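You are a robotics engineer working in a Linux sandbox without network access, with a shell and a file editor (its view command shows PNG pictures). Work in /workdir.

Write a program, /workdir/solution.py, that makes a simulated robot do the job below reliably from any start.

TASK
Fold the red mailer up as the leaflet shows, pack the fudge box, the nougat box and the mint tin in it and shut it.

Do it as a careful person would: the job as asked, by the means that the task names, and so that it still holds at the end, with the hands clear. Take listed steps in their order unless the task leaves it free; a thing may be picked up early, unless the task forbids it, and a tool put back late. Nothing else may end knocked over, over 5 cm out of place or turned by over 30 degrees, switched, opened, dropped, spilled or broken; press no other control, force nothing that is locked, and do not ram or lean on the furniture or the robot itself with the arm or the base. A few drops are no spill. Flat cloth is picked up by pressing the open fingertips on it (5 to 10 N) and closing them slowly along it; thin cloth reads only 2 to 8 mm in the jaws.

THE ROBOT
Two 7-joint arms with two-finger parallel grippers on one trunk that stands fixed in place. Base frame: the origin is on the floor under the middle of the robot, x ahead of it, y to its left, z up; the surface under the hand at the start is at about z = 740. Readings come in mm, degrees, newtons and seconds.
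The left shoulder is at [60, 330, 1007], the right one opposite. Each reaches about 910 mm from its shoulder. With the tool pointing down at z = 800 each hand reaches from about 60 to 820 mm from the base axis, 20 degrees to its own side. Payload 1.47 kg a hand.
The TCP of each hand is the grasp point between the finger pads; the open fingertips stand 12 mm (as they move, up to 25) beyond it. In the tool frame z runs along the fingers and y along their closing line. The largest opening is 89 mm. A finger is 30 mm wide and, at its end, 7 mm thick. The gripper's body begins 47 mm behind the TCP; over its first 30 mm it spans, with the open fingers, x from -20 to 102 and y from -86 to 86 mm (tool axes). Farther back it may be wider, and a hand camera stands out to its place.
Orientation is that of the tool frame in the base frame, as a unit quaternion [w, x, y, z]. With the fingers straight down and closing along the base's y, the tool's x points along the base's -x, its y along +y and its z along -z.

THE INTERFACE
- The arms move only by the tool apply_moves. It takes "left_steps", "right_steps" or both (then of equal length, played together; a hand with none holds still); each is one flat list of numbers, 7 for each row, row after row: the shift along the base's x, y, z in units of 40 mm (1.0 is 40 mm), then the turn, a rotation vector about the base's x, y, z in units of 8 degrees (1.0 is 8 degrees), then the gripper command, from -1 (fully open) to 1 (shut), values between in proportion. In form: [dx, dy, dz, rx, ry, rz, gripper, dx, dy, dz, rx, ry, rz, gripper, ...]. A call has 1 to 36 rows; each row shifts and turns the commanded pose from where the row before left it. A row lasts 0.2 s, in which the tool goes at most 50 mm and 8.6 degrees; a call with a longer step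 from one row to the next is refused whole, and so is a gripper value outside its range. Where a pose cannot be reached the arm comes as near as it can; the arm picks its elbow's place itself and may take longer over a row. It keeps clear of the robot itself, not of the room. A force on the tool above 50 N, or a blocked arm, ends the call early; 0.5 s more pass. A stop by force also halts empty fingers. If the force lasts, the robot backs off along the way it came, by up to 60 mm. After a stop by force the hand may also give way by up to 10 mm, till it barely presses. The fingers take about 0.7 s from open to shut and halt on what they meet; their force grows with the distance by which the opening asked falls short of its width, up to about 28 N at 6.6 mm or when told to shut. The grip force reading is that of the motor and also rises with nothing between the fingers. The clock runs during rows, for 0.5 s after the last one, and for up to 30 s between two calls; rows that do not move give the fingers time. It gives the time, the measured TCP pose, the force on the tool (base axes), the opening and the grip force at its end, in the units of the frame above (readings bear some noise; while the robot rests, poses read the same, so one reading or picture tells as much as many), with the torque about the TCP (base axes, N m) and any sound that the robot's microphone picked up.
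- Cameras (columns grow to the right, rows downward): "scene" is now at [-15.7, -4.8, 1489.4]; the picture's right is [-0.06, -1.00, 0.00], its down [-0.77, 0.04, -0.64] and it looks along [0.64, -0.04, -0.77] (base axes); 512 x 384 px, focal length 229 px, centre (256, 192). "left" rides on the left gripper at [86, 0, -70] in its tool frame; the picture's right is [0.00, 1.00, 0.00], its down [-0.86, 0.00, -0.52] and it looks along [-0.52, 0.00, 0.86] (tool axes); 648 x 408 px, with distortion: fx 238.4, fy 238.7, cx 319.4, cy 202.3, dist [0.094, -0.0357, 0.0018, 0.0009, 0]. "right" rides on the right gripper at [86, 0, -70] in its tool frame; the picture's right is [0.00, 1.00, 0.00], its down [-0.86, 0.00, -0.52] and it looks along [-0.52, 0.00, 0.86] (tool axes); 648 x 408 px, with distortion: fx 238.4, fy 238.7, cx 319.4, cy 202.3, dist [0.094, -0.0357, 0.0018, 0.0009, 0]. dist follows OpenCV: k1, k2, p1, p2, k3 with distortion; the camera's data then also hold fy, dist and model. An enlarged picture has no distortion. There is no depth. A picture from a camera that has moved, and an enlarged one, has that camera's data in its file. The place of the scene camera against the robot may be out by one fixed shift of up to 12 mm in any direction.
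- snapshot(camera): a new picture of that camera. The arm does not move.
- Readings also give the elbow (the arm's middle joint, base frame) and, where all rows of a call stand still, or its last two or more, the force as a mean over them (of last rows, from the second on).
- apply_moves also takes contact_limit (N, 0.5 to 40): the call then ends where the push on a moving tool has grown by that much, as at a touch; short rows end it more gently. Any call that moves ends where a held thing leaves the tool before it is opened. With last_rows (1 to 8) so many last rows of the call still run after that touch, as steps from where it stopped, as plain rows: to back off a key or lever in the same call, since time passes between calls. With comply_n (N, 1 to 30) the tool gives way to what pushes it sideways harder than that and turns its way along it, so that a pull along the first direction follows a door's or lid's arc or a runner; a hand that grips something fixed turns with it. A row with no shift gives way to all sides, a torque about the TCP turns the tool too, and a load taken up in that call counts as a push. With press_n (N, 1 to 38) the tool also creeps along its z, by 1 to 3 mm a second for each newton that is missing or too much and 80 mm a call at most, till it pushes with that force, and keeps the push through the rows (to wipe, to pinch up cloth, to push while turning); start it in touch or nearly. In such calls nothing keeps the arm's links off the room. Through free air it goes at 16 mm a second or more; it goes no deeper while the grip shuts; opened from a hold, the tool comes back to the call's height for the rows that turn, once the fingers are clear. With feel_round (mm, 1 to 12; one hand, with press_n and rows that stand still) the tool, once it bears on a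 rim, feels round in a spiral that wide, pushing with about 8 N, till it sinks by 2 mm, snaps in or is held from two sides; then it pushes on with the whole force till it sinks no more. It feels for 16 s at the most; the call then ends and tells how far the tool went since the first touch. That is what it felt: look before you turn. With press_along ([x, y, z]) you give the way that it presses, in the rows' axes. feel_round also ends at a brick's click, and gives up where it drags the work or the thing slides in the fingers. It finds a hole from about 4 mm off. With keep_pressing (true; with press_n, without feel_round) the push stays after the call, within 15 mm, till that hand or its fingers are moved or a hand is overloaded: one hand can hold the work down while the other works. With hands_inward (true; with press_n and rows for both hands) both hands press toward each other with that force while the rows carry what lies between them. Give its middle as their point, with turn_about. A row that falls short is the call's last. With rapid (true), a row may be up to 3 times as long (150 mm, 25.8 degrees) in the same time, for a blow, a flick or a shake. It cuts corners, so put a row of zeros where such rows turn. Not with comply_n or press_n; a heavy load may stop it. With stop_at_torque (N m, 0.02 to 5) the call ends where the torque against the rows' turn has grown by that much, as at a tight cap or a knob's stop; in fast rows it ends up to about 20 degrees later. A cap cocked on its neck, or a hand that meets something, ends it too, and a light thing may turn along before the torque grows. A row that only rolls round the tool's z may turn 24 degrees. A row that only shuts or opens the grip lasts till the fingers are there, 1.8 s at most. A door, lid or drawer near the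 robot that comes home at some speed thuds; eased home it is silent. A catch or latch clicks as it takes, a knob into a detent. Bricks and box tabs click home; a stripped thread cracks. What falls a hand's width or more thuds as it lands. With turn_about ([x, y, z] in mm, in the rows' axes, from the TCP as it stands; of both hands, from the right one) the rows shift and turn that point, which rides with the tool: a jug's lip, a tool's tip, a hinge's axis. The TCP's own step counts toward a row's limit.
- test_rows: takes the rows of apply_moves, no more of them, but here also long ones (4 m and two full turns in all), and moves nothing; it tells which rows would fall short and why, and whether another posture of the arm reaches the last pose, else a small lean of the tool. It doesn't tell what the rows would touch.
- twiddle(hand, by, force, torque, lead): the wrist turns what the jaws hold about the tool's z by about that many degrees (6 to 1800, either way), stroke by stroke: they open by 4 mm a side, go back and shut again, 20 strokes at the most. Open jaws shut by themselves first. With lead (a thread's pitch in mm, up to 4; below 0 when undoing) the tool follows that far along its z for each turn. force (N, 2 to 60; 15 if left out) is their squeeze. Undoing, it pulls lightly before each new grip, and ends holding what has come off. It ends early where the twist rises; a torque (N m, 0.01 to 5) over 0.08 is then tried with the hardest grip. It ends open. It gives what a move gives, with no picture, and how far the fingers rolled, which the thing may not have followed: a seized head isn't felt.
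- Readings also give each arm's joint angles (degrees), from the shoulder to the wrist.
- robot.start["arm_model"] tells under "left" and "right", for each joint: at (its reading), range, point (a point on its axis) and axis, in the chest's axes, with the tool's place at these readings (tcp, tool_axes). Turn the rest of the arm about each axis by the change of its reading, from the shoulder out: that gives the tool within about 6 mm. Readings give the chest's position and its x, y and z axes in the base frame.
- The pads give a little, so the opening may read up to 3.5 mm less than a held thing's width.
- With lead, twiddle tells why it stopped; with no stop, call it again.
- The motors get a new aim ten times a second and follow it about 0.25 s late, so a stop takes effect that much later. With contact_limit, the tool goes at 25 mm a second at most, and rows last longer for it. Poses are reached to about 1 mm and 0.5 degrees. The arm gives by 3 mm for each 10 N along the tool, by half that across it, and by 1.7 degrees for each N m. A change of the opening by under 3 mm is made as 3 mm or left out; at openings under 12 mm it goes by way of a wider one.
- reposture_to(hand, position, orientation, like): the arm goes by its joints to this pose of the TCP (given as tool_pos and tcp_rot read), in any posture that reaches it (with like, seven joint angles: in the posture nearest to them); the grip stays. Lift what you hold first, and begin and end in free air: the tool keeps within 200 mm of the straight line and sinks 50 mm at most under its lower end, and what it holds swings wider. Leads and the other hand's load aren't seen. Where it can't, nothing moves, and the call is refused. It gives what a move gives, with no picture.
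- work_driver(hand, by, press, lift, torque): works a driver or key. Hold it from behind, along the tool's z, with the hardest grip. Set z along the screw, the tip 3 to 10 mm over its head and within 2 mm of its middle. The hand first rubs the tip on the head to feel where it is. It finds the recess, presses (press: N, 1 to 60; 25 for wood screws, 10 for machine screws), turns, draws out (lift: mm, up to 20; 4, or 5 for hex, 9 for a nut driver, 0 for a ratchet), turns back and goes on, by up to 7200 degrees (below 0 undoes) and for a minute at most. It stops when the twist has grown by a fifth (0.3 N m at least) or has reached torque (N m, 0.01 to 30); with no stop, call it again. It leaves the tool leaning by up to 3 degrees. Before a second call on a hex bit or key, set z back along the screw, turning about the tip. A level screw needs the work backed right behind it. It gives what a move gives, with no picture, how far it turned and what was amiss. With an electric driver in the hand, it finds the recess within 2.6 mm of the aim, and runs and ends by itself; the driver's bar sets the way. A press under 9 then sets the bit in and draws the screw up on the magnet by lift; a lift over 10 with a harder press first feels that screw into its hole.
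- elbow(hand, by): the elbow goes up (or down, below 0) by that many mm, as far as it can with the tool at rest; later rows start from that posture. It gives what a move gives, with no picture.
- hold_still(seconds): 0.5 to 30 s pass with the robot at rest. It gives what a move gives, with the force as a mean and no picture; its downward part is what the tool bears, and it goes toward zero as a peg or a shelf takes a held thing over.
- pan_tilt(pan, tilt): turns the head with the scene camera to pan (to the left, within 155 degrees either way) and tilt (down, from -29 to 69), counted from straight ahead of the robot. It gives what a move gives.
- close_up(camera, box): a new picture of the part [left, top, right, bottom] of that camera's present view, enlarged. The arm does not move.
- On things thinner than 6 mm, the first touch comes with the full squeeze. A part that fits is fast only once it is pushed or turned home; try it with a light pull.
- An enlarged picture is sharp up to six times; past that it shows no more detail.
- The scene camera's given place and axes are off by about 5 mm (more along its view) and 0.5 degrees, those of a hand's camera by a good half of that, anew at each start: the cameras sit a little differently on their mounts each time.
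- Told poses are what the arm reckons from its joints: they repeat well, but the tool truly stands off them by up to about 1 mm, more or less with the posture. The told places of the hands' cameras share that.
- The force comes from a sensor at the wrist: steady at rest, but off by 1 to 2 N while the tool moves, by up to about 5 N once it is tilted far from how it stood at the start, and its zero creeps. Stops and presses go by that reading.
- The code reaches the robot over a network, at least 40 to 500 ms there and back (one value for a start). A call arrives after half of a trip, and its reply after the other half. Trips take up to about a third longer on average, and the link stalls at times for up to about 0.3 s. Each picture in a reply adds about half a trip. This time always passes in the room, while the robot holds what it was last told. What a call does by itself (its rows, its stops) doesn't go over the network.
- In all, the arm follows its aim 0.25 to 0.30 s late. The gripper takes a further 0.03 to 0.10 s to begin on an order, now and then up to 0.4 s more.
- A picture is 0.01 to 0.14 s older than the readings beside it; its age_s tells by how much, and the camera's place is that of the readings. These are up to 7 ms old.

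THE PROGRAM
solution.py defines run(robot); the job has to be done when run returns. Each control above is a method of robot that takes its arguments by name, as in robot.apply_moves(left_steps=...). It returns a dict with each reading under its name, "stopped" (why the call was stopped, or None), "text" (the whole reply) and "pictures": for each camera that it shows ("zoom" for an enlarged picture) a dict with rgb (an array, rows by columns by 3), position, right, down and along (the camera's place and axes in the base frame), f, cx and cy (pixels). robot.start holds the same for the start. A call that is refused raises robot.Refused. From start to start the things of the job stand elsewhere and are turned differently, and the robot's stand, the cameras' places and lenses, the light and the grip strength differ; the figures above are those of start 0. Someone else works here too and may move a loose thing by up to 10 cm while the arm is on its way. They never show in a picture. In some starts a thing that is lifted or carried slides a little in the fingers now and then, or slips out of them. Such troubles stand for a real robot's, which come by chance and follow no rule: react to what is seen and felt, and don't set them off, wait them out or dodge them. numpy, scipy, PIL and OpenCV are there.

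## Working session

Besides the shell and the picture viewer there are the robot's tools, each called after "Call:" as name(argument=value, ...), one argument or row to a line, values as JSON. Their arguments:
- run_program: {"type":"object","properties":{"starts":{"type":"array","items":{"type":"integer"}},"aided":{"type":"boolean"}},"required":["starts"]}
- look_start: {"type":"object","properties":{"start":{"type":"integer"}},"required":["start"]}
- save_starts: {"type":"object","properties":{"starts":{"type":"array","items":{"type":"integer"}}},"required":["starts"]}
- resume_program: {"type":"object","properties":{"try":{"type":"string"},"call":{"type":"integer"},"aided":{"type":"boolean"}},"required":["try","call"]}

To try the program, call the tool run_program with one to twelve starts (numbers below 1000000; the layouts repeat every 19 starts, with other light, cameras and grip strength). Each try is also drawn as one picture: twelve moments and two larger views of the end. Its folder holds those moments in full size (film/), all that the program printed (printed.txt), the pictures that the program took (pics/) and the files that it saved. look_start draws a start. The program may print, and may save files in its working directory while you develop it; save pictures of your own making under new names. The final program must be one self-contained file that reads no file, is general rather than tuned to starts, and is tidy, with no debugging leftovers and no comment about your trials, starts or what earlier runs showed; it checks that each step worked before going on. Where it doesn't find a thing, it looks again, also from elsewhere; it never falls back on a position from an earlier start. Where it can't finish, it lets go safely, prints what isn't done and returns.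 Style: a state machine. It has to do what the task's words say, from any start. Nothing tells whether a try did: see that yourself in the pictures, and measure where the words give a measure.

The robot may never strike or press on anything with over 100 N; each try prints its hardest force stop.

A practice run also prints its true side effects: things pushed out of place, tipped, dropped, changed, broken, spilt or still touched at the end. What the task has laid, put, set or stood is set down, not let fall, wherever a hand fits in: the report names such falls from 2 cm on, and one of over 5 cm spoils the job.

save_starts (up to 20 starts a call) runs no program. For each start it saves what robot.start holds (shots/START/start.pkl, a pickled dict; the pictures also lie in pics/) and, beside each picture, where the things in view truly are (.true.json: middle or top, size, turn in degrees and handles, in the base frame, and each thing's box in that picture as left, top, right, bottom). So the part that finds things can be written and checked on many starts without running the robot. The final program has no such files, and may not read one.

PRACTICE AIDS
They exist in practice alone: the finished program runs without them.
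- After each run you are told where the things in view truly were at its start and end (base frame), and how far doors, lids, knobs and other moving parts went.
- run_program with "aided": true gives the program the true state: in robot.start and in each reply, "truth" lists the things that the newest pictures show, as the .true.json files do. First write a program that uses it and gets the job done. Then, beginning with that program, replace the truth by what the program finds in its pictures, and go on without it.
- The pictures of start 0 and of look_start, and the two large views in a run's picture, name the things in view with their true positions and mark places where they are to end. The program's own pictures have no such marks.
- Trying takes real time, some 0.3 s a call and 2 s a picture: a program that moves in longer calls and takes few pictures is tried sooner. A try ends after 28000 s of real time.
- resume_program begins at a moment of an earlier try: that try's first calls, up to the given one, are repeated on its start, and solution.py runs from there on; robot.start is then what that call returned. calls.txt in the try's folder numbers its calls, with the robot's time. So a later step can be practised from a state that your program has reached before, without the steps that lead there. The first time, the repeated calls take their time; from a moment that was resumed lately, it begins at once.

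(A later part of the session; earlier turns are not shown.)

View /workdir/runs/058_start203/film.png

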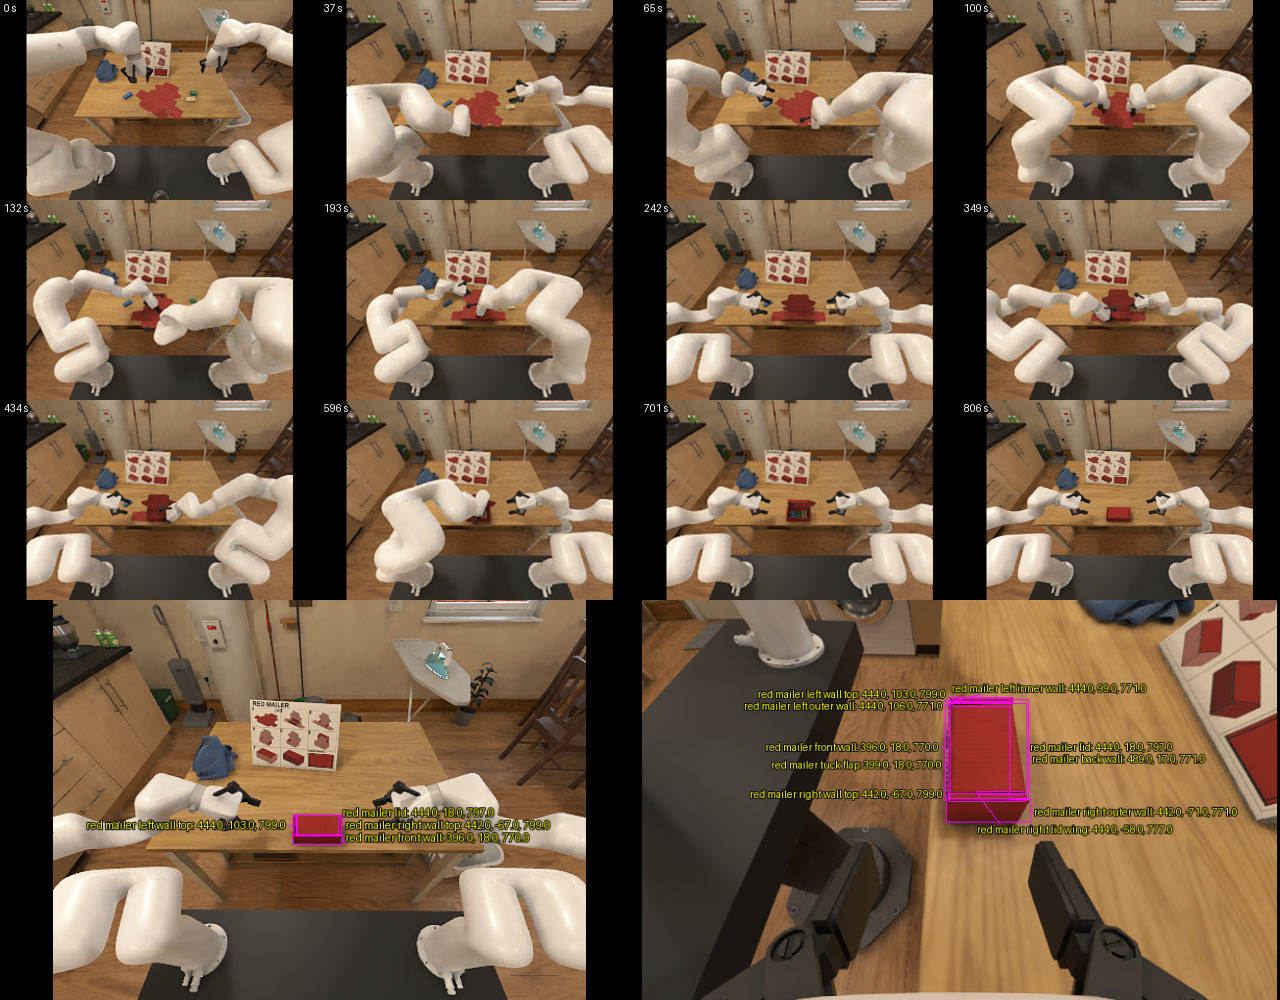

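```bash
cd /workdir && for s in 201 203 208; do echo == $s; ls runs/058_start$s/pics/*.png | xargs -n1 basename | tr '\n' ' '; echo; cat runs/058_start$s/printed.txt | tail -20; done
```

```text
== 201
000_left.png 000_right.png 000_scene.png 002_scene.png 003_left.png 004_right.png 009_left.png 010_right.png 013_left.png 014_right.png 017_left.png 018_right.png 038_left.png 039_right.png 051_left.png 052_right.png 063_left.png 064_right.png 066_left.png 067_right.png 083_left.png 084_right.png 086_left.png 087_right.png 089_left.png 090_right.png 128_left.png 129_right.png 131_left.png 132_right.png 144_left.png 145_right.png 152_left.png 166_left.png 168_left.png 173_left.png 174_right.png 181_right.png 195_right.png 197_right.png 199_right.png 206_right.png 208_right.png 235_right.png 246_left.png 247_right.png 253_left.png 280_left.png 290_left.png 291_right.png 293_left.png 294_right.png 297_right.png 303_left.png 305_left.png 307_left.png 309_left.png 319_left.png 320_right.png 322_left.png 323_right.png 325_left.png 327_left.png 333_right.png 336_right.png 338_right.png 340_right.png 349_left.png 350_right.png 352_left.png 353_right.png 355_right.png 362_left.png 364_left.png 366_left.png 368_left.png 376_left.png 378_right.png 380_left.png 381_right.png 383_left.png 384_right.png 404_left.png 405_right.png 407_left.png 408_right.png 429_left.png 430_right.png 432_left.png 433_right.png 459_left.png 460_right.png 
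The mailer is folded, packed and shut.
== 203
000_left.png 000_right.png 000_scene.png 002_scene.png 003_left.png 004_right.png 010_left.png 011_right.png 013_left.png 014_right.png 017_left.png 018_right.png 040_left.png 041_right.png 053_left.png 054_right.png 066_left.png 067_right.png 077_left.png 078_right.png 080_left.png 081_right.png 096_left.png 097_right.png 099_left.png 100_right.png 102_left.png 103_right.png 140_left.png 141_right.png 144_left.png 145_right.png 151_left.png 165_left.png 167_left.png 173_left.png 174_right.png 180_right.png 194_right.png 196_right.png 198_right.png 205_right.png 207_right.png 234_right.png 246_left.png 247_right.png 254_left.png 282_left.png 292_left.png 293_right.png 295_left.png 296_right.png 298_right.png 311_left.png 312_right.png 314_right.png 316_right.png 323_left.png 325_left.png 327_left.png 329_left.png 337_left.png 338_right.png 341_left.png 342_right.png 344_left.png 350_right.png 352_right.png 354_right.png 356_right.png 365_left.png 366_right.png 368_left.png 369_right.png 371_right.png 377_left.png 379_left.png 382_left.png 384_left.png 393_left.png 394_right.png 396_left.png 397_right.png 399_left.png 400_right.png 422_left.png 423_right.png 425_left.png 426_right.png 446_left.png 447_right.png 449_left.png 450_right.png 475_left.png 476_right.png 
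pack: the fudge box is not in the jaws
The mailer is folded, packed and shut.
== 208
000_left.png 000_right.png 000_scene.png 002_scene.png 003_left.png 004_right.png 009_left.png 010_right.png 013_left.png 014_right.png 017_left.png 018_right.png 037_left.png 038_right.png 049_left.png 050_right.png 059_left.png 060_right.png 063_left.png 064_right.png 079_left.png 080_right.png 082_left.png 083_right.png 085_left.png 086_right.png 124_left.png 125_right.png 127_left.png 128_right.png 135_left.png 149_left.png 152_left.png 158_left.png 159_right.png 165_right.png 179_right.png 181_right.png 184_right.png 190_right.png 192_right.png 220_right.png 232_left.png 233_right.png 239_left.png 266_left.png 277_left.png 278_right.png 280_left.png 281_right.png 283_right.png 290_left.png 292_left.png 294_left.png 296_left.png 304_left.png 305_right.png 307_left.png 308_right.png 311_left.png 319_left.png 320_right.png 322_left.png 324_left.png 331_right.png 333_right.png 335_right.png 337_right.png 345_left.png 346_right.png 348_left.png 349_right.png 352_right.png 358_left.png 360_left.png 362_left.png 364_left.png 373_left.png 374_right.png 376_left.png 377_right.png 379_left.png 380_right.png 400_left.png 401_right.png 403_left.png 404_right.png 424_left.png 425_right.png 427_left.png 428_right.png 454_left.png 455_right.png 
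pack: the fingers landed on the nougat box
The mailer is folded, packed and shut.
```

```bash
cd /workdir && cat > mont2.py <<'E'
import sys,glob
from PIL import Image, ImageDraw
out=sys.argv[1]; runs=sys.argv[2:]
W=Image.new('RGB',(4*400,((len(runs)+1)//2)*300))
for k,r in enumerate(runs):
    fs=sorted(glob.glob(f'runs/{r}/pics/*_left.png'))
    for j,f in enumerate([fs[-6],fs[-1]]):
        i=Image.open(f).convert('RGB').crop((124,0,524,300))
        ImageDraw.Draw(i).text((3,3),r+' '+f.split('/')[-1],fill=(255,255,0))
        W.paste(i,(((k%2)*2+j)*400,(k//2)*300))
W.save(out)
E
python3 mont2.py /tmp/m058.png $(for s in 201 202 203 204 205 206 207 208 209 210; do echo 058_start$s; done)
```

```text
(no output)
```

View /tmp/m058.png

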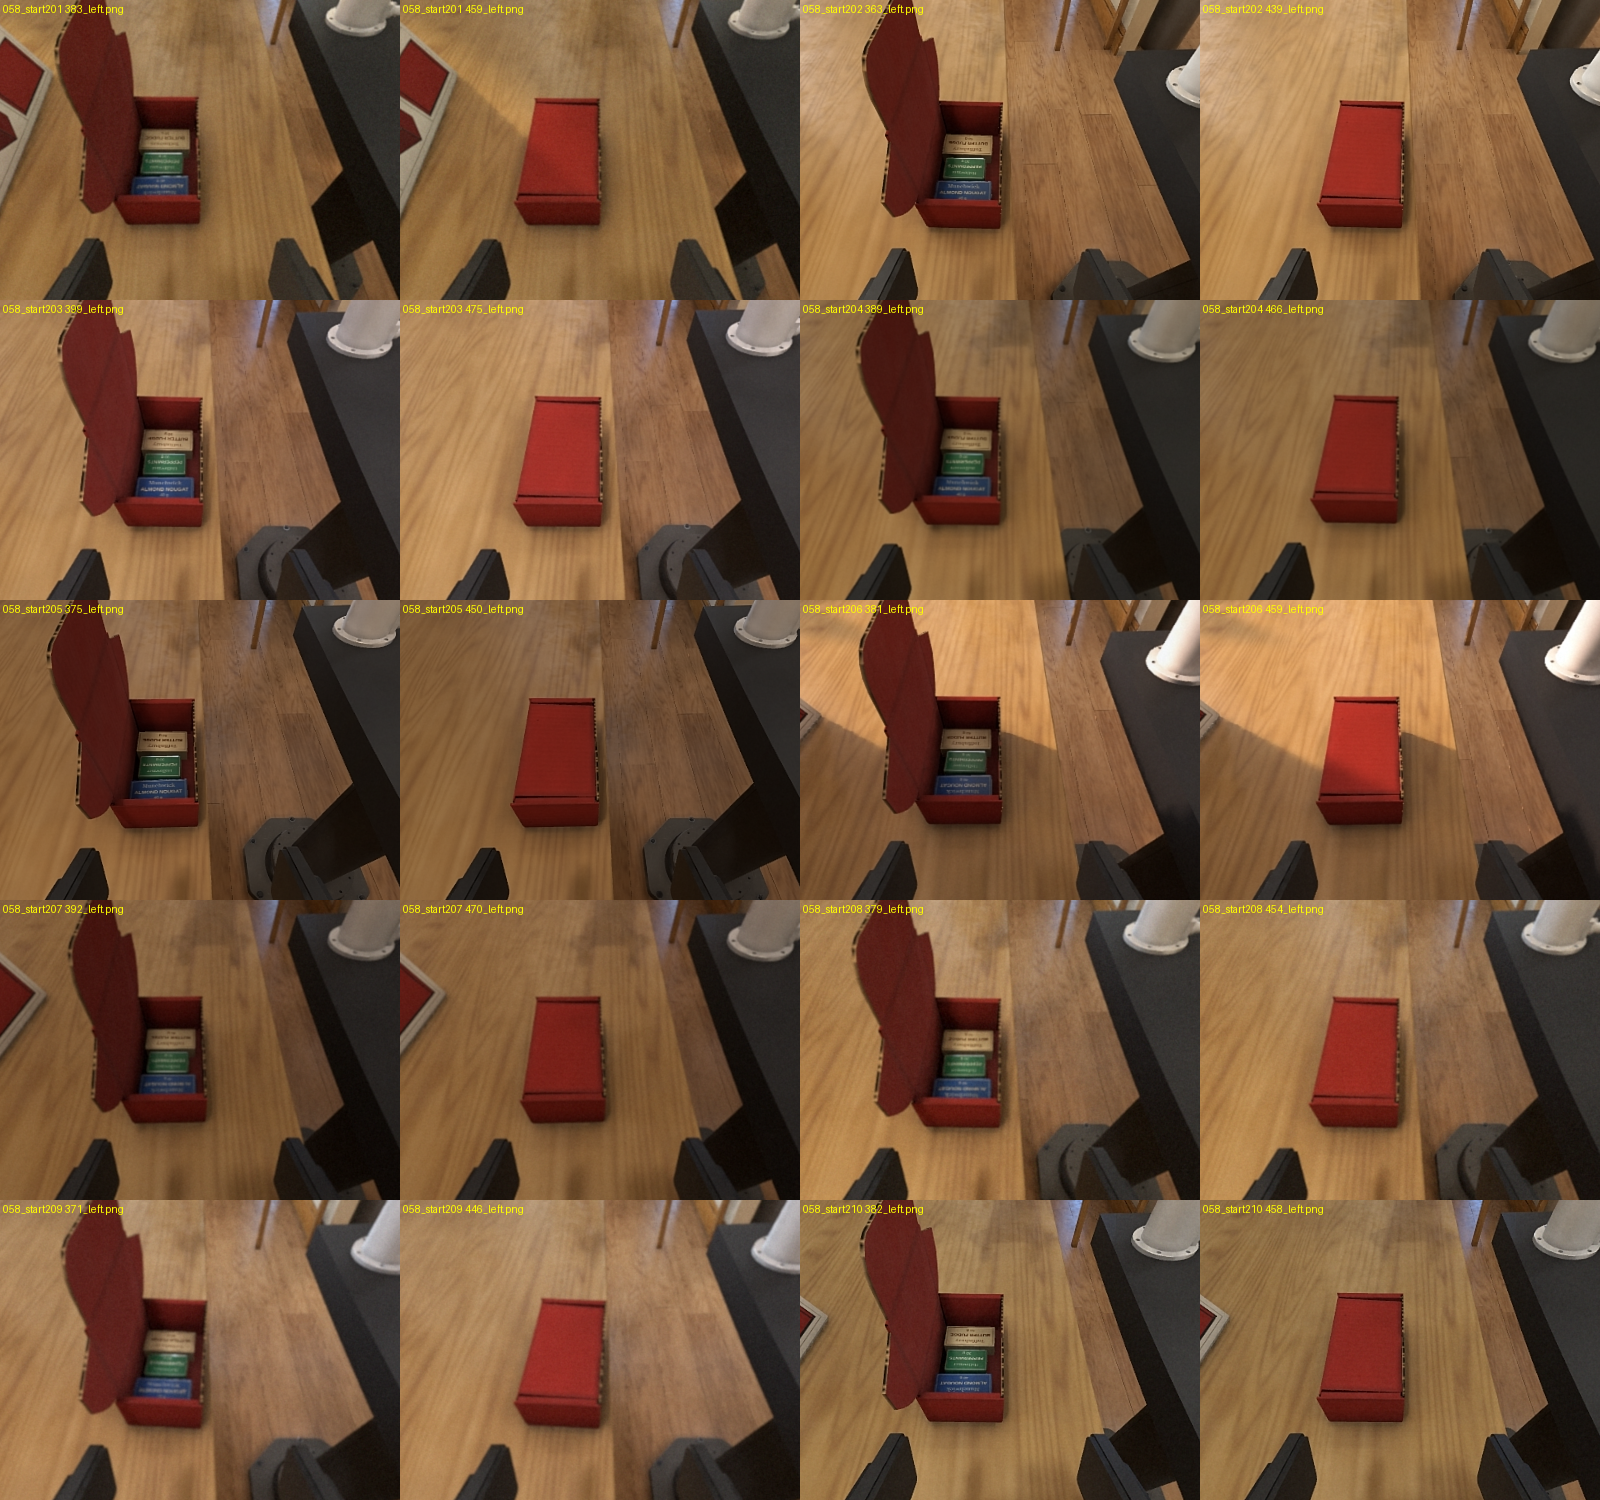

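Call:
run_program(
  starts=[211,212,213,214,215,216,217,218,219],
)

```text
start 211: the program ran to its end; ended at 712 s after 390 calls; force stops 0; side effects: none; picture: runs/059_start211/film.png
truly, at the start (base frame, mm): red mailer middle [613.0, 40.0, 741.0], turned -122.0 degrees; fudge box middle [615.0, -322.0, 750.0], turned -95.0 degrees; red mailer inside top [617.0, 38.0, 743.0], turned -122.0 degrees; nougat box middle [646.0, 319.0, 749.0], turned -166.0 degrees; mint tin middle [688.0, -303.0, 749.0], turned -104.0 degrees; red mailer right inner wall middle [516.0, -113.0, 741.0], turned to 0.0 degrees (shut 90.0, open 0.0); red mailer right wall top middle [533.0, -86.0, 741.0], turned to -0.0 degrees (shut 90.0, open 0.0); red mailer right outer wall middle [550.0, -59.0, 741.0], turned to -0.0 degrees (shut 90.0, open 0.0); red mailer right back ear middle [619.0, -88.0, 741.0], turned to 0.0 degrees (shut 90.0, open 0.0); red mailer front wall middle [550.0, 80.0, 741.0], turned to 0.0 degrees (shut 90.0, open 0.0); red mailer left front ear middle [607.0, 168.0, 741.0], turned to -0.0 degrees (shut 90.0, open 0.0); red mailer right front ear middle [495.0, -9.0, 741.0], turned to -0.0 degrees (shut 90.0, open 0.0); red mailer right lid wing middle [687.0, -122.0, 741.0], turned to 0.0 degrees (shut 90.0, open 0.0); red mailer left outer wall middle [676.0, 139.0, 741.0], turned to -0.0 degrees (shut 90.0, open 0.0); red mailer left wall top middle [694.0, 167.0, 741.0], turned to -0.0 degrees (shut 90.0, open 0.0); red mailer back wall middle [677.0, 0.0, 741.0], turned to -0.0 degrees (shut 90.0, open 0.0)
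truly, at the end (base frame, mm): red mailer left wall top middle [532.0, 90.0, 799.0], turned to 93.8 degrees (shut 90.0, open 0.0); red mailer right wall top middle [531.0, -81.0, 799.0], turned to 94.0 degrees (shut 90.0, open 0.0); red mailer left outer wall middle [532.0, 93.0, 771.0], turned to 89.5 degrees (shut 90.0, open 0.0); red mailer right outer wall middle [531.0, -84.0, 771.0], turned to 89.5 degrees (shut 90.0, open 0.0); red mailer left inner wall middle [532.0, 86.0, 771.0], turned to 85.4 degrees (shut 90.0, open 0.0); red mailer left lid wing middle [534.0, 80.0, 777.0], turned to 95.1 degrees (shut 90.0, open 0.0); red mailer right lid wing middle [533.0, -71.0, 777.0], turned to 93.9 degrees (shut 90.0, open 0.0); red mailer right inner wall middle [531.0, -77.0, 771.0], turned to 85.3 degrees (shut 90.0, open 0.0); red mailer lid middle [532.0, 4.0, 797.0], turned to 91.5 degrees (shut 90.0, open 0.0); red mailer front wall middle [485.0, 5.0, 770.0], turned to 89.2 degrees (shut 90.0, open 0.0); red mailer tuck flap middle [488.0, 5.0, 770.0], turned to 88.0 degrees (shut 90.0, open 0.0); red mailer back wall middle [577.0, 4.0, 771.0], turned to 91.2 degrees (shut 90.0, open 0.0)
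truly, parts that move: red mailer right inner wall turns from 90 (shut) to 0 (open) degrees: 0 at the start, -0.1 to 108.7 on the way, 85.3 at the end; red mailer right wall top turns from 90 (shut) to 0 (open) degrees: -0 at the start, -0 to 97.9 on the way, 94 at the end; red mailer right outer wall turns from 90 (shut) to 0 (open) degrees: -0 at the start, -0 to 90.5 on the way, 89.5 at the end; red mailer right back ear turns from 90 (shut) to 0 (open) degrees: 0 at the start, -25.2 to 150.5 on the way, 89.4 at the end; red mailer front wall turns from 90 (shut) to 0 (open) degrees: 0 at the start, 0 to 135.5 on the way, 89.2 at the end; red mailer left front ear turns from 90 (shut) to 0 (open) degrees: -0 at the start, -2.2 to 151 on the way, 89.4 at the end; red mailer right front ear turns from 90 (shut) to 0 (open) degrees: -0 at the start, -2.2 to 146.9 on the way, 89.4 at the end; red mailer right lid wing turns from 90 (shut) to 0 (open) degrees: 0 at the start, 0 to 161.3 on the way, 93.9 at the end
The mailer is folded, packed and shut.

start 212: the program ran to its end; ended at 729 s after 398 calls; force stops 0; side effects: none; picture: runs/059_start212/film.png
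truly, at the start (base frame, mm): red mailer middle [573.0, -34.0, 741.0], turned -70.0 degrees; fudge box middle [535.0, -343.0, 750.0], turned -77.0 degrees; red mailer inside top [576.0, -32.0, 743.0], turned -70.0 degrees; nougat box middle [594.0, 241.0, 749.0], turned 24.0 degrees; mint tin middle [649.0, -315.0, 749.0], turned -87.0 degrees; red mailer left wall top middle [521.0, 107.0, 741.0], turned to -0.0 degrees (shut 90.0, open 0.0); red mailer left outer wall middle [532.0, 77.0, 741.0], turned to -0.0 degrees (shut 90.0, open 0.0); red mailer left front ear middle [467.0, 40.0, 741.0], turned to -0.0 degrees (shut 90.0, open 0.0); red mailer left inner wall middle [511.0, 137.0, 741.0], turned to -0.0 degrees (shut 90.0, open 0.0); red mailer left back ear middle [606.0, 90.0, 741.0], turned to 0.0 degrees (shut 90.0, open 0.0); red mailer front wall middle [502.0, -59.0, 741.0], turned to 0.0 degrees (shut 90.0, open 0.0); red mailer back wall middle [644.0, -8.0, 741.0], turned to -0.0 degrees (shut 90.0, open 0.0); red mailer left lid wing middle [679.0, 109.0, 741.0], turned to 0.0 degrees (shut 90.0, open 0.0); red mailer lid middle [713.0, 18.0, 741.0], turned to -0.0 degrees (shut 90.0, open 0.0); red mailer right front ear middle [539.0, -157.0, 741.0], turned to -0.0 degrees (shut 90.0, open 0.0); red mailer right outer wall middle [613.0, -144.0, 741.0], turned to -0.0 degrees (shut 90.0, open 0.0)
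truly, at the end (base frame, mm): red mailer right wall top middle [489.0, -123.0, 799.0], turned to 94.2 degrees (shut 90.0, open 0.0); red mailer left wall top middle [490.0, 48.0, 799.0], turned to 94.1 degrees (shut 90.0, open 0.0); red mailer right outer wall middle [489.0, -126.0, 771.0], turned to 89.5 degrees (shut 90.0, open 0.0); red mailer left outer wall middle [490.0, 51.0, 771.0], turned to 89.5 degrees (shut 90.0, open 0.0); red mailer right lid wing middle [491.0, -113.0, 777.0], turned to 94.1 degrees (shut 90.0, open 0.0); red mailer right inner wall middle [489.0, -119.0, 771.0], turned to 85.1 degrees (shut 90.0, open 0.0); red mailer left inner wall middle [490.0, 44.0, 771.0], turned to 85.2 degrees (shut 90.0, open 0.0); red mailer left lid wing middle [491.0, 38.0, 777.0], turned to 94.7 degrees (shut 90.0, open 0.0); red mailer lid middle [490.0, -37.0, 797.0], turned to 91.5 degrees (shut 90.0, open 0.0); red mailer front wall middle [443.0, -37.0, 770.0], turned to 89.2 degrees (shut 90.0, open 0.0); red mailer tuck flap middle [446.0, -37.0, 770.0], turned to 88.0 degrees (shut 90.0, open 0.0); red mailer back wall middle [535.0, -38.0, 771.0], turned to 91.2 degrees (shut 90.0, open 0.0)
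truly, parts that move: red mailer left wall top turns from 90 (shut) to 0 (open) degrees: -0 at the start, -0.3 to 98.6 on the way, 94.1 at the end; red mailer left outer wall turns from 90 (shut) to 0 (open) degrees: -0 at the start, -0 to 90.5 on the way, 89.5 at the end; red mailer left front ear turns from 90 (shut) to 0 (open) degrees: -0 at the start, -1.2 to 151.4 on the way, 89.4 at the end; red mailer left inner wall turns from 90 (shut) to 0 (open) degrees: -0 at the start, -0 to 109.5 on the way, 85.2 at the end; red mailer left back ear turns from 90 (shut) to 0 (open) degrees: 0 at the start, -29 to 146.8 on the way, 89.4 at the end; red mailer front wall turns from 90 (shut) to 0 (open) degrees: 0 at the start, 0 to 134.8 on the way, 89.2 at the end; red mailer back wall turns from 90 (shut) to 0 (open) degrees: -0 at the start, -1 to 148.6 on the way, 91.2 at the end; red mailer left lid wing turns from 90 (shut) to 0 (open) degrees: 0 at the start, -0.3 to 162.2 on the way, 94.7 at the end
The mailer is folded, packed and shut.

start 213: the program ran to its end; ended at 715 s after 390 calls; force stops 0; side effects: none; picture: runs/059_start213/film.png
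truly, at the start (base frame, mm): red mailer middle [467.0, -27.0, 741.0], turned -93.0 degrees; fudge box middle [488.0, -294.0, 750.0], turned -120.0 degrees; red mailer inside top [471.0, -28.0, 743.0], turned -93.0 degrees; nougat box middle [579.0, 291.0, 749.0], turned 122.0 degrees; mint tin middle [584.0, -289.0, 749.0], turned -118.0 degrees; red mailer left wall top middle [474.0, 122.0, 741.0], turned to -0.0 degrees (shut 90.0, open 0.0); red mailer left inner wall middle [476.0, 154.0, 741.0], turned to -0.0 degrees (shut 90.0, open 0.0); red mailer left outer wall middle [473.0, 90.0, 741.0], turned to -0.0 degrees (shut 90.0, open 0.0); red mailer left front ear middle [398.0, 81.0, 741.0], turned to -0.0 degrees (shut 90.0, open 0.0); red mailer left back ear middle [546.0, 74.0, 741.0], turned to 0.0 degrees (shut 90.0, open 0.0); red mailer front wall middle [392.0, -24.0, 741.0], turned to -0.0 degrees (shut 90.0, open 0.0); red mailer back wall middle [543.0, -31.0, 741.0], turned to -0.0 degrees (shut 90.0, open 0.0); red mailer left lid wing middle [621.0, 63.0, 741.0], turned to 0.0 degrees (shut 90.0, open 0.0); red mailer right inner wall middle [458.0, -209.0, 741.0], turned to -0.0 degrees (shut 90.0, open 0.0); red mailer right wall top middle [460.0, -177.0, 741.0], turned to -0.0 degrees (shut 90.0, open 0.0); red mailer right outer wall middle [461.0, -145.0, 741.0], turned to -0.0 degrees (shut 90.0, open 0.0)
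truly, at the end (base frame, mm): red mailer left wall top middle [441.0, 85.0, 799.0], turned to 94.1 degrees (shut 90.0, open 0.0); red mailer right wall top middle [443.0, -86.0, 799.0], turned to 94.0 degrees (shut 90.0, open 0.0); red mailer left outer wall middle [441.0, 88.0, 771.0], turned to 89.5 degrees (shut 90.0, open 0.0); red mailer right outer wall middle [443.0, -89.0, 771.0], turned to 89.5 degrees (shut 90.0, open 0.0); red mailer left lid wing middle [443.0, 75.0, 777.0], turned to 94.5 degrees (shut 90.0, open 0.0); red mailer left inner wall middle [441.0, 81.0, 771.0], turned to 85.2 degrees (shut 90.0, open 0.0); red mailer right inner wall middle [443.0, -82.0, 771.0], turned to 85.2 degrees (shut 90.0, open 0.0); red mailer right lid wing middle [444.0, -75.0, 777.0], turned to 95.8 degrees (shut 90.0, open 0.0); red mailer lid middle [442.0, 0.0, 797.0], turned to 91.5 degrees (shut 90.0, open 0.0); red mailer front wall middle [395.0, -1.0, 770.0], turned to 89.2 degrees (shut 90.0, open 0.0); red mailer tuck flap middle [398.0, -1.0, 770.0], turned to 88.0 degrees (shut 90.0, open 0.0); red mailer back wall middle [488.0, 0.0, 771.0], turned to 91.2 degrees (shut 90.0, open 0.0)
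truly, parts that move: red mailer left wall top turns from 90 (shut) to 0 (open) degrees: -0 at the start, -0.3 to 99.5 on the way, 94.1 at the end; red mailer left inner wall turns from 90 (shut) to 0 (open) degrees: -0 at the start, -0 to 109.4 on the way, 85.2 at the end; red mailer left outer wall turns from 90 (shut) to 0 (open) degrees: -0 at the start, -0.2 to 90.5 on the way, 89.5 at the end; red mailer left front ear turns from 90 (shut) to 0 (open) degrees: -0 at the start, -1 to 151.2 on the way, 89.4 at the end; red mailer left back ear turns from 90 (shut) to 0 (open) degrees: 0 at the start, -31.5 to 145 on the way, 89.4 at the end; red mailer front wall turns from 90 (shut) to 0 (open) degrees: -0 at the start, -0 to 134.7 on the way, 89.2 at the end; red mailer back wall turns from 90 (shut) to 0 (open) degrees: -0 at the start, -0.9 to 149.2 on the way, 91.2 at the end; red mailer left lid wing turns from 90 (shut) to 0 (open) degrees: 0 at the start, -0.1 to 162.8 on the way, 94.5 at the end
The mailer is folded, packed and shut.

start 214: the program ran to its end; ended at 817 s after 429 calls; force stops 0; side effects: none; picture: runs/059_start214/film.png
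truly, at the start (base frame, mm): red mailer middle [591.0, -35.0, 741.0], turned -94.0 degrees; fudge box middle [580.0, -343.0, 750.0], turned -88.0 degrees; red mailer inside top [595.0, -35.0, 743.0], turned -94.0 degrees; nougat box middle [678.0, 312.0, 749.0], turned -101.0 degrees; mint tin middle [700.0, -335.0, 749.0], turned -85.0 degrees; red mailer left front ear middle [525.0, 76.0, 741.0], turned to -0.0 degrees (shut 90.0, open 0.0); red mailer left wall top middle [603.0, 115.0, 741.0], turned to -0.0 degrees (shut 90.0, open 0.0); red mailer left inner wall middle [605.0, 146.0, 741.0], turned to -0.0 degrees (shut 90.0, open 0.0); red mailer left outer wall middle [600.0, 82.0, 741.0], turned to -0.0 degrees (shut 90.0, open 0.0); red mailer front wall middle [516.0, -29.0, 741.0], turned to 0.0 degrees (shut 90.0, open 0.0); red mailer left back ear middle [673.0, 64.0, 741.0], turned to 0.0 degrees (shut 90.0, open 0.0); red mailer right front ear middle [509.0, -134.0, 741.0], turned to -0.0 degrees (shut 90.0, open 0.0); red mailer back wall middle [666.0, -41.0, 741.0], turned to -0.0 degrees (shut 90.0, open 0.0); red mailer left lid wing middle [747.0, 51.0, 741.0], turned to 0.0 degrees (shut 90.0, open 0.0); red mailer right outer wall middle [582.0, -152.0, 741.0], turned to -0.0 degrees (shut 90.0, open 0.0); red mailer right wall top middle [579.0, -184.0, 741.0], turned to -0.0 degrees (shut 90.0, open 0.0)
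truly, at the end (base frame, mm): red mailer left wall top middle [526.0, 88.0, 799.0], turned to 94.2 degrees (shut 90.0, open 0.0); red mailer right wall top middle [525.0, -82.0, 799.0], turned to 94.9 degrees (shut 90.0, open 0.0); red mailer left outer wall middle [526.0, 92.0, 771.0], turned to 89.5 degrees (shut 90.0, open 0.0); red mailer right outer wall middle [525.0, -85.0, 771.0], turned to 89.5 degrees (shut 90.0, open 0.0); red mailer left inner wall middle [526.0, 84.0, 771.0], turned to 85.1 degrees (shut 90.0, open 0.0); red mailer left lid wing middle [528.0, 78.0, 777.0], turned to 95.8 degrees (shut 90.0, open 0.0); red mailer right inner wall middle [525.0, -78.0, 771.0], turned to 84.4 degrees (shut 90.0, open 0.0); red mailer right lid wing middle [527.0, -72.0, 777.0], turned to 94.4 degrees (shut 90.0, open 0.0); red mailer lid middle [526.0, 3.0, 797.0], turned to 91.5 degrees (shut 90.0, open 0.0); red mailer front wall middle [479.0, 3.0, 770.0], turned to 89.2 degrees (shut 90.0, open 0.0); red mailer tuck flap middle [482.0, 3.0, 770.0], turned to 88.0 degrees (shut 90.0, open 0.0); red mailer back wall middle [571.0, 3.0, 771.0], turned to 91.2 degrees (shut 90.0, open 0.0)
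truly, parts that move: red mailer left front ear turns from 90 (shut) to 0 (open) degrees: -0 at the start, -1.8 to 150.9 on the way, 89.4 at the end; red mailer left wall top turns from 90 (shut) to 0 (open) degrees: -0 at the start, -0.2 to 99.5 on the way, 94.2 at the end; red mailer left inner wall turns from 90 (shut) to 0 (open) degrees: -0 at the start, -0 to 109.8 on the way, 85.1 at the end; red mailer left outer wall turns from 90 (shut) to 0 (open) degrees: -0 at the start, -0 to 90.4 on the way, 89.5 at the end; red mailer front wall turns from 90 (shut) to 0 (open) degrees: 0 at the start, 0 to 135.2 on the way, 89.2 at the end; red mailer left back ear turns from 90 (shut) to 0 (open) degrees: 0 at the start, -24.1 to 147.3 on the way, 89.4 at the end; red mailer right front ear turns from 90 (shut) to 0 (open) degrees: -0 at the start, -1.8 to 151 on the way, 89.4 at the end; red mailer back wall turns from 90 (shut) to 0 (open) degrees: -0 at the start, -2.2 to 146.6 on the way, 91.2 at the end
raise back wall: the fingers met nothing to press on
The mailer is folded, packed and shut.

start 215: the program ran to its end; ended at 837 s after 416 calls; force stops 0; side effects: none; picture: runs/059_start215/film.png
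truly, at the start (base frame, mm): red mailer middle [401.0, 128.0, 741.0], turned -112.0 degrees; fudge box middle [401.0, -189.0, 750.0], turned -92.0 degrees; red mailer inside top [405.0, 126.0, 743.0], turned -112.0 degrees; nougat box middle [439.0, 406.0, 749.0], turned -97.0 degrees; mint tin middle [473.0, -203.0, 749.0], turned -75.0 degrees; red mailer right inner wall middle [334.0, -40.0, 741.0], turned to -0.0 degrees (shut 90.0, open 0.0); red mailer right wall top middle [345.0, -11.0, 741.0], turned to -0.0 degrees (shut 90.0, open 0.0); red mailer right back ear middle [431.0, 3.0, 741.0], turned to 0.0 degrees (shut 90.0, open 0.0); red mailer right outer wall middle [357.0, 19.0, 741.0], turned to -0.0 degrees (shut 90.0, open 0.0); red mailer left front ear middle [372.0, 253.0, 741.0], turned to -0.0 degrees (shut 90.0, open 0.0); red mailer left outer wall middle [445.0, 237.0, 741.0], turned to -0.0 degrees (shut 90.0, open 0.0); red mailer left wall top middle [458.0, 267.0, 741.0], turned to -0.0 degrees (shut 90.0, open 0.0); red mailer right lid wing middle [503.0, -19.0, 741.0], turned to 0.0 degrees (shut 90.0, open 0.0); red mailer left inner wall middle [469.0, 296.0, 741.0], turned to -0.0 degrees (shut 90.0, open 0.0); red mailer front wall middle [332.0, 156.0, 741.0], turned to 0.0 degrees (shut 90.0, open 0.0); red mailer right front ear middle [294.0, 58.0, 741.0], turned to -0.0 degrees (shut 90.0, open 0.0)
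truly, at the end (base frame, mm): red mailer left wall top middle [475.0, 192.0, 799.0], turned to 94.1 degrees (shut 90.0, open 0.0); red mailer right wall top middle [473.0, 21.0, 799.0], turned to 94.2 degrees (shut 90.0, open 0.0); red mailer left outer wall middle [475.0, 195.0, 771.0], turned to 89.5 degrees (shut 90.0, open 0.0); red mailer right outer wall middle [473.0, 18.0, 771.0], turned to 89.5 degrees (shut 90.0, open 0.0); red mailer left inner wall middle [475.0, 188.0, 771.0], turned to 85.2 degrees (shut 90.0, open 0.0); red mailer left lid wing middle [476.0, 182.0, 777.0], turned to 94.8 degrees (shut 90.0, open 0.0); red mailer right inner wall middle [473.0, 25.0, 771.0], turned to 85.1 degrees (shut 90.0, open 0.0); red mailer right lid wing middle [474.0, 31.0, 777.0], turned to 95.1 degrees (shut 90.0, open 0.0); red mailer lid middle [474.0, 106.0, 797.0], turned to 91.5 degrees (shut 90.0, open 0.0); red mailer front wall middle [427.0, 107.0, 770.0], turned to 89.2 degrees (shut 90.0, open 0.0); red mailer tuck flap middle [430.0, 107.0, 770.0], turned to 88.1 degrees (shut 90.0, open 0.0); red mailer back wall middle [520.0, 106.0, 771.0], turned to 91.2 degrees (shut 90.0, open 0.0); mailer leaflet middle [784.0, 163.0, 873.0], turned -90.0 degrees
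truly, parts that move: red mailer right inner wall turns from 90 (shut) to 0 (open) degrees: -0 at the start, -0 to 109.4 on the way, 85.1 at the end; red mailer right wall top turns from 90 (shut) to 0 (open) degrees: -0 at the start, -0.3 to 99.5 on the way, 94.2 at the end; red mailer right back ear turns from 90 (shut) to 0 (open) degrees: 0 at the start, -43.6 to 153 on the way, 89.4 at the end; red mailer right outer wall turns from 90 (shut) to 0 (open) degrees: -0 at the start, -0 to 90.5 on the way, 89.5 at the end; red mailer left front ear turns from 90 (shut) to 0 (open) degrees: -0 at the start, -3.3 to 149.6 on the way, 89.4 at the end; red mailer left outer wall turns from 90 (shut) to 0 (open) degrees: -0 at the start, -0 to 90.4 on the way, 89.5 at the end; red mailer left wall top turns from 90 (shut) to 0 (open) degrees: -0 at the start, -0 to 99.4 on the way, 94.1 at the end; red mailer right lid wing turns from 90 (shut) to 0 (open) degrees: 0 at the start, -0.1 to 163.3 on the way, 95.1 at the end
The mailer is folded, packed and shut.

start 216: the program ran to its end; ended at 756 s after 414 calls; force stops 0; side effects: none; picture: runs/059_start216/film.png
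truly, at the start (base frame, mm): red mailer middle [529.0, 65.0, 741.0], turned -79.0 degrees; fudge box middle [484.0, -205.0, 750.0], turned -111.0 degrees; red mailer inside top [533.0, 66.0, 743.0], turned -79.0 degrees; nougat box middle [534.0, 370.0, 749.0], turned 127.0 degrees; mint tin middle [576.0, -227.0, 749.0], turned -102.0 degrees; red mailer left back ear middle [582.0, 182.0, 741.0], turned to 0.0 degrees (shut 90.0, open 0.0); red mailer left wall top middle [501.0, 213.0, 741.0], turned to -0.0 degrees (shut 90.0, open 0.0); red mailer left inner wall middle [495.0, 244.0, 741.0], turned to -0.0 degrees (shut 90.0, open 0.0); red mailer left outer wall middle [507.0, 181.0, 741.0], turned to -0.0 degrees (shut 90.0, open 0.0); red mailer left lid wing middle [657.0, 189.0, 741.0], turned to 0.0 degrees (shut 90.0, open 0.0); red mailer left front ear middle [436.0, 155.0, 741.0], turned to -0.0 degrees (shut 90.0, open 0.0); red mailer back wall middle [603.0, 80.0, 741.0], turned to -0.0 degrees (shut 90.0, open 0.0); red mailer lid middle [675.0, 93.0, 741.0], turned to -0.0 degrees (shut 90.0, open 0.0); red mailer front wall middle [455.0, 51.0, 741.0], turned to 0.0 degrees (shut 90.0, open 0.0); red mailer right front ear middle [476.0, -52.0, 741.0], turned to -0.0 degrees (shut 90.0, open 0.0); red mailer tuck flap middle [744.0, 106.0, 741.0], turned to -0.0 degrees (shut 90.0, open 0.0)
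truly, at the end (base frame, mm): red mailer left wall top middle [470.0, 162.0, 799.0], turned to 94.0 degrees (shut 90.0, open 0.0); red mailer right wall top middle [468.0, -8.0, 799.0], turned to 93.9 degrees (shut 90.0, open 0.0); red mailer left outer wall middle [470.0, 166.0, 771.0], turned to 89.5 degrees (shut 90.0, open 0.0); red mailer right outer wall middle [468.0, -11.0, 771.0], turned to 89.5 degrees (shut 90.0, open 0.0); red mailer left lid wing middle [472.0, 153.0, 777.0], turned to 94.1 degrees (shut 90.0, open 0.0); red mailer left inner wall middle [470.0, 158.0, 771.0], turned to 85.3 degrees (shut 90.0, open 0.0); red mailer right lid wing middle [469.0, 1.0, 777.0], turned to 93.4 degrees (shut 90.0, open 0.0); red mailer right inner wall middle [468.0, -4.0, 771.0], turned to 85.4 degrees (shut 90.0, open 0.0); red mailer lid middle [469.0, 77.0, 797.0], turned to 91.5 degrees (shut 90.0, open 0.0); red mailer front wall middle [422.0, 78.0, 770.0], turned to 89.2 degrees (shut 90.0, open 0.0); red mailer tuck flap middle [425.0, 78.0, 770.0], turned to 88.0 degrees (shut 90.0, open 0.0); red mailer back wall middle [515.0, 76.0, 771.0], turned to 91.2 degrees (shut 90.0, open 0.0)
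truly, parts that move: red mailer left back ear turns from 90 (shut) to 0 (open) degrees: 0 at the start, -29.9 to 148.8 on the way, 89.4 at the end; red mailer left wall top turns from 90 (shut) to 0 (open) degrees: -0 at the start, -0 to 99.2 on the way, 94 at the end; red mailer left inner wall turns from 90 (shut) to 0 (open) degrees: -0 at the start, -0 to 110.2 on the way, 85.3 at the end; red mailer left outer wall turns from 90 (shut) to 0 (open) degrees: -0 at the start, -0 to 90.5 on the way, 89.5 at the end; red mailer left lid wing turns from 90 (shut) to 0 (open) degrees: 0 at the start, -0.2 to 162.4 on the way, 94.1 at the end; red mailer left front ear turns from 90 (shut) to 0 (open) degrees: -0 at the start, -5.1 to 147.7 on the way, 89.4 at the end; red mailer back wall turns from 90 (shut) to 0 (open) degrees: -0 at the start, -1.1 to 148.8 on the way, 91.2 at the end; red mailer lid turns from 90 (shut) to 0 (open) degrees: -0 at the start, -0.7 to 91.5 on the way, 91.5 at the end
The mailer is folded, packed and shut.

start 217: the program ran to its end; ended at 874 s after 403 calls; force stops 0; side effects: none; picture: runs/059_start217/film.png
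truly, at the start (base frame, mm): red mailer middle [439.0, 17.0, 741.0], turned -86.0 degrees; fudge box middle [455.0, -304.0, 750.0], turned -104.0 degrees; red mailer inside top [443.0, 17.0, 743.0], turned -86.0 degrees; nougat box middle [525.0, 245.0, 749.0], turned -11.0 degrees; mint tin middle [522.0, -293.0, 749.0], turned -88.0 degrees; red mailer right inner wall middle [453.0, -164.0, 741.0], turned to -0.0 degrees (shut 90.0, open 0.0); red mailer right wall top middle [451.0, -132.0, 741.0], turned to -0.0 degrees (shut 90.0, open 0.0); red mailer left front ear middle [358.0, 116.0, 741.0], turned to -0.0 degrees (shut 90.0, open 0.0); red mailer left outer wall middle [430.0, 134.0, 741.0], turned to -0.0 degrees (shut 90.0, open 0.0); red mailer left wall top middle [428.0, 167.0, 741.0], turned to -0.0 degrees (shut 90.0, open 0.0); red mailer right front ear middle [374.0, -93.0, 741.0], turned to -0.0 degrees (shut 90.0, open 0.0); red mailer right outer wall middle [448.0, -100.0, 741.0], turned to -0.0 degrees (shut 90.0, open 0.0); red mailer left inner wall middle [426.0, 198.0, 741.0], turned to -0.0 degrees (shut 90.0, open 0.0); red mailer front wall middle [364.0, 11.0, 741.0], turned to 0.0 degrees (shut 90.0, open 0.0); red mailer left back ear middle [505.0, 127.0, 741.0], turned to 0.0 degrees (shut 90.0, open 0.0); red mailer right back ear middle [521.0, -82.0, 741.0], turned to 0.0 degrees (shut 90.0, open 0.0)
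truly, at the end (base frame, mm): red mailer right wall top middle [454.0, -104.0, 799.0], turned to 94.1 degrees (shut 90.0, open 0.0); red mailer left wall top middle [449.0, 66.0, 799.0], turned to 94.1 degrees (shut 90.0, open 0.0); red mailer right outer wall middle [454.0, -107.0, 771.0], turned to 89.5 degrees (shut 90.0, open 0.0); red mailer left outer wall middle [449.0, 70.0, 771.0], turned to 89.5 degrees (shut 90.0, open 0.0); red mailer right lid wing middle [455.0, -94.0, 777.0], turned to 93.8 degrees (shut 90.0, open 0.0); red mailer right inner wall middle [454.0, -100.0, 771.0], turned to 85.2 degrees (shut 90.0, open 0.0); red mailer left inner wall middle [450.0, 62.0, 771.0], turned to 85.2 degrees (shut 90.0, open 0.0); red mailer left lid wing middle [451.0, 56.0, 777.0], turned to 94.7 degrees (shut 90.0, open 0.0); red mailer lid middle [452.0, -19.0, 797.0], turned to 91.5 degrees (shut 90.0, open 0.0); red mailer front wall middle [405.0, -20.0, 770.0], turned to 89.2 degrees (shut 90.0, open 0.0); red mailer tuck flap middle [408.0, -20.0, 770.0], turned to 88.0 degrees (shut 90.0, open 0.0); red mailer back wall middle [498.0, -18.0, 771.0], turned to 91.2 degrees (shut 90.0, open 0.0)
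truly, parts that move: red mailer right inner wall turns from 90 (shut) to 0 (open) degrees: -0 at the start, -0 to 110.5 on the way, 85.2 at the end; red mailer right wall top turns from 90 (shut) to 0 (open) degrees: -0 at the start, -0 to 99.6 on the way, 94.1 at the end; red mailer left front ear turns from 90 (shut) to 0 (open) degrees: -0 at the start, -2.5 to 148.2 on the way, 89.4 at the end; red mailer left outer wall turns from 90 (shut) to 0 (open) degrees: -0 at the start, -0.1 to 90.5 on the way, 89.5 at the end; red mailer left wall top turns from 90 (shut) to 0 (open) degrees: -0 at the start, -0.3 to 99.4 on the way, 94.1 at the end; red mailer right front ear turns from 90 (shut) to 0 (open) degrees: -0 at the start, -2.5 to 151 on the way, 89.4 at the end; red mailer right outer wall turns from 90 (shut) to 0 (open) degrees: -0 at the start, -0 to 90.5 on the way, 89.5 at the end; red mailer left inner wall turns from 90 (shut) to 0 (open) degrees: -0 at the start, -0 to 108.7 on the way, 85.2 at the end
The mailer is folded, packed and shut.

start 218: the program ran to its end; ended at 820 s after 418 calls; force stops 0; side effects: none; picture: runs/059_start218/film.png
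truly, at the start (base frame, mm): red mailer middle [544.0, 131.0, 741.0], turned -73.0 degrees; fudge box middle [481.0, -186.0, 750.0], turned -91.0 degrees; red mailer inside top [548.0, 132.0, 743.0], turned -73.0 degrees; nougat box middle [580.0, 400.0, 749.0], turned -35.0 degrees; mint tin middle [604.0, -176.0, 749.0], turned -75.0 degrees; red mailer left front ear middle [442.0, 209.0, 741.0], turned to -0.0 degrees (shut 90.0, open 0.0); red mailer left outer wall middle [509.0, 243.0, 741.0], turned to -0.0 degrees (shut 90.0, open 0.0); red mailer left wall top middle [499.0, 274.0, 741.0], turned to -0.0 degrees (shut 90.0, open 0.0); red mailer left inner wall middle [490.0, 304.0, 741.0], turned to -0.0 degrees (shut 90.0, open 0.0); red mailer front wall middle [472.0, 109.0, 741.0], turned to 0.0 degrees (shut 90.0, open 0.0); red mailer left back ear middle [583.0, 254.0, 741.0], turned to 0.0 degrees (shut 90.0, open 0.0); red mailer back wall middle [616.0, 154.0, 741.0], turned to -0.0 degrees (shut 90.0, open 0.0); red mailer right front ear middle [505.0, 9.0, 741.0], turned to -0.0 degrees (shut 90.0, open 0.0); red mailer left lid wing middle [657.0, 269.0, 741.0], turned to 0.0 degrees (shut 90.0, open 0.0); red mailer right outer wall middle [579.0, 19.0, 741.0], turned to -0.0 degrees (shut 90.0, open 0.0); red mailer lid middle [687.0, 176.0, 741.0], turned to -0.0 degrees (shut 90.0, open 0.0)
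truly, at the end (base frame, mm): red mailer right wall top middle [467.0, 26.0, 799.0], turned to 93.9 degrees (shut 90.0, open 0.0); red mailer left wall top middle [467.0, 196.0, 799.0], turned to 94.2 degrees (shut 90.0, open 0.0); red mailer right outer wall middle [467.0, 23.0, 771.0], turned to 89.5 degrees (shut 90.0, open 0.0); red mailer left outer wall middle [467.0, 200.0, 771.0], turned to 89.5 degrees (shut 90.0, open 0.0); red mailer right inner wall middle [467.0, 30.0, 771.0], turned to 85.3 degrees (shut 90.0, open 0.0); red mailer left inner wall middle [467.0, 193.0, 771.0], turned to 85.1 degrees (shut 90.0, open 0.0); red mailer left lid wing middle [469.0, 186.0, 777.0], turned to 94.8 degrees (shut 90.0, open 0.0); red mailer right lid wing middle [469.0, 37.0, 777.0], turned to 96.4 degrees (shut 90.0, open 0.0); red mailer lid middle [468.0, 111.0, 797.0], turned to 91.5 degrees (shut 90.0, open 0.0); red mailer front wall middle [421.0, 111.0, 770.0], turned to 89.2 degrees (shut 90.0, open 0.0); red mailer tuck flap middle [424.0, 111.0, 770.0], turned to 88.1 degrees (shut 90.0, open 0.0); red mailer back wall middle [513.0, 111.0, 771.0], turned to 91.2 degrees (shut 90.0, open 0.0)
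truly, parts that move: red mailer left front ear turns from 90 (shut) to 0 (open) degrees: -0 at the start, -0.5 to 150.4 on the way, 89.4 at the end; red mailer left outer wall turns from 90 (shut) to 0 (open) degrees: -0 at the start, -0 to 90.5 on the way, 89.5 at the end; red mailer left wall top turns from 90 (shut) to 0 (open) degrees: -0 at the start, -0 to 99.1 on the way, 94.2 at the end; red mailer left inner wall turns from 90 (shut) to 0 (open) degrees: -0 at the start, -0 to 108.8 on the way, 85.1 at the end; red mailer front wall turns from 90 (shut) to 0 (open) degrees: 0 at the start, 0 to 134.4 on the way, 89.2 at the end; red mailer left back ear turns from 90 (shut) to 0 (open) degrees: 0 at the start, -28.1 to 147.9 on the way, 89.4 at the end; red mailer back wall turns from 90 (shut) to 0 (open) degrees: -0 at the start, -1.2 to 148.4 on the way, 91.2 at the end; red mailer right front ear turns from 90 (shut) to 0 (open) degrees: -0 at the start, -0.5 to 150.5 on the way, 89.4 at the end
The mailer is folded, packed and shut.

start 219: the program ran to its end; ended at 744 s after 394 calls; force stops 0; side effects: none; picture: runs/059_start219/film.png
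truly, at the start (base frame, mm): red mailer middle [569.0, 166.0, 741.0], turned -64.0 degrees; fudge box middle [525.0, -186.0, 750.0], turned -83.0 degrees; red mailer inside top [573.0, 168.0, 743.0], turned -64.0 degrees; nougat box middle [571.0, 409.0, 749.0], turned -44.0 degrees; mint tin middle [630.0, -201.0, 749.0], turned -87.0 degrees; red mailer left front ear middle [457.0, 229.0, 741.0], turned to -0.0 degrees (shut 90.0, open 0.0); red mailer left wall top middle [504.0, 301.0, 741.0], turned to -0.0 degrees (shut 90.0, open 0.0); red mailer left outer wall middle [518.0, 272.0, 741.0], turned to -0.0 degrees (shut 90.0, open 0.0); red mailer left inner wall middle [491.0, 330.0, 741.0], turned to -0.0 degrees (shut 90.0, open 0.0); red mailer left back ear middle [590.0, 293.0, 741.0], turned to 0.0 degrees (shut 90.0, open 0.0); red mailer front wall middle [501.0, 134.0, 741.0], turned to 0.0 degrees (shut 90.0, open 0.0); red mailer back wall middle [637.0, 199.0, 741.0], turned to -0.0 degrees (shut 90.0, open 0.0); red mailer left lid wing middle [661.0, 319.0, 741.0], turned to 0.0 degrees (shut 90.0, open 0.0); red mailer lid middle [704.0, 231.0, 741.0], turned to -0.0 degrees (shut 90.0, open 0.0); red mailer right front ear middle [548.0, 39.0, 741.0], turned to -0.0 degrees (shut 90.0, open 0.0); red mailer right outer wall middle [620.0, 60.0, 741.0], turned to -0.0 degrees (shut 90.0, open 0.0)
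truly, at the end (base frame, mm): red mailer left wall top middle [489.0, 195.0, 799.0], turned to 94.2 degrees (shut 90.0, open 0.0); red mailer right wall top middle [492.0, 24.0, 799.0], turned to 94.1 degrees (shut 90.0, open 0.0); red mailer left outer wall middle [489.0, 198.0, 771.0], turned to 89.5 degrees (shut 90.0, open 0.0); red mailer right outer wall middle [492.0, 21.0, 771.0], turned to 89.5 degrees (shut 90.0, open 0.0); red mailer left inner wall middle [490.0, 191.0, 771.0], turned to 85.0 degrees (shut 90.0, open 0.0); red mailer left lid wing middle [491.0, 185.0, 777.0], turned to 95.2 degrees (shut 90.0, open 0.0); red mailer right inner wall middle [492.0, 28.0, 771.0], turned to 85.2 degrees (shut 90.0, open 0.0); red mailer right lid wing middle [494.0, 35.0, 777.0], turned to 95.7 degrees (shut 90.0, open 0.0); red mailer lid middle [491.0, 109.0, 797.0], turned to 91.5 degrees (shut 90.0, open 0.0); red mailer front wall middle [444.0, 109.0, 770.0], turned to 89.2 degrees (shut 90.0, open 0.0); red mailer tuck flap middle [447.0, 109.0, 770.0], turned to 88.1 degrees (shut 90.0, open 0.0); red mailer back wall middle [537.0, 110.0, 771.0], turned to 91.2 degrees (shut 90.0, open 0.0)
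truly, parts that move: red mailer left front ear turns from 90 (shut) to 0 (open) degrees: -0 at the start, -1.8 to 150.5 on the way, 89.4 at the end; red mailer left wall top turns from 90 (shut) to 0 (open) degrees: -0 at the start, -0.2 to 99 on the way, 94.2 at the end; red mailer left outer wall turns from 90 (shut) to 0 (open) degrees: -0 at the start, -0 to 90.5 on the way, 89.5 at the end; red mailer left inner wall turns from 90 (shut) to 0 (open) degrees: -0 at the start, -0.2 to 99.6 on the way, 85 at the end; red mailer left back ear turns from 90 (shut) to 0 (open) degrees: 0 at the start, -43.2 to 147.5 on the way, 89.4 at the end; red mailer front wall turns from 90 (shut) to 0 (open) degrees: 0 at the start, 0 to 135.3 on the way, 89.2 at the end; red mailer back wall turns from 90 (shut) to 0 (open) degrees: -0 at the start, -1.1 to 152.1 on the way, 91.2 at the end; red mailer left lid wing turns from 90 (shut) to 0 (open) degrees: 0 at the start, -1.4 to 163.6 on the way, 95.2 at the end
The mailer is folded, packed and shut.
```

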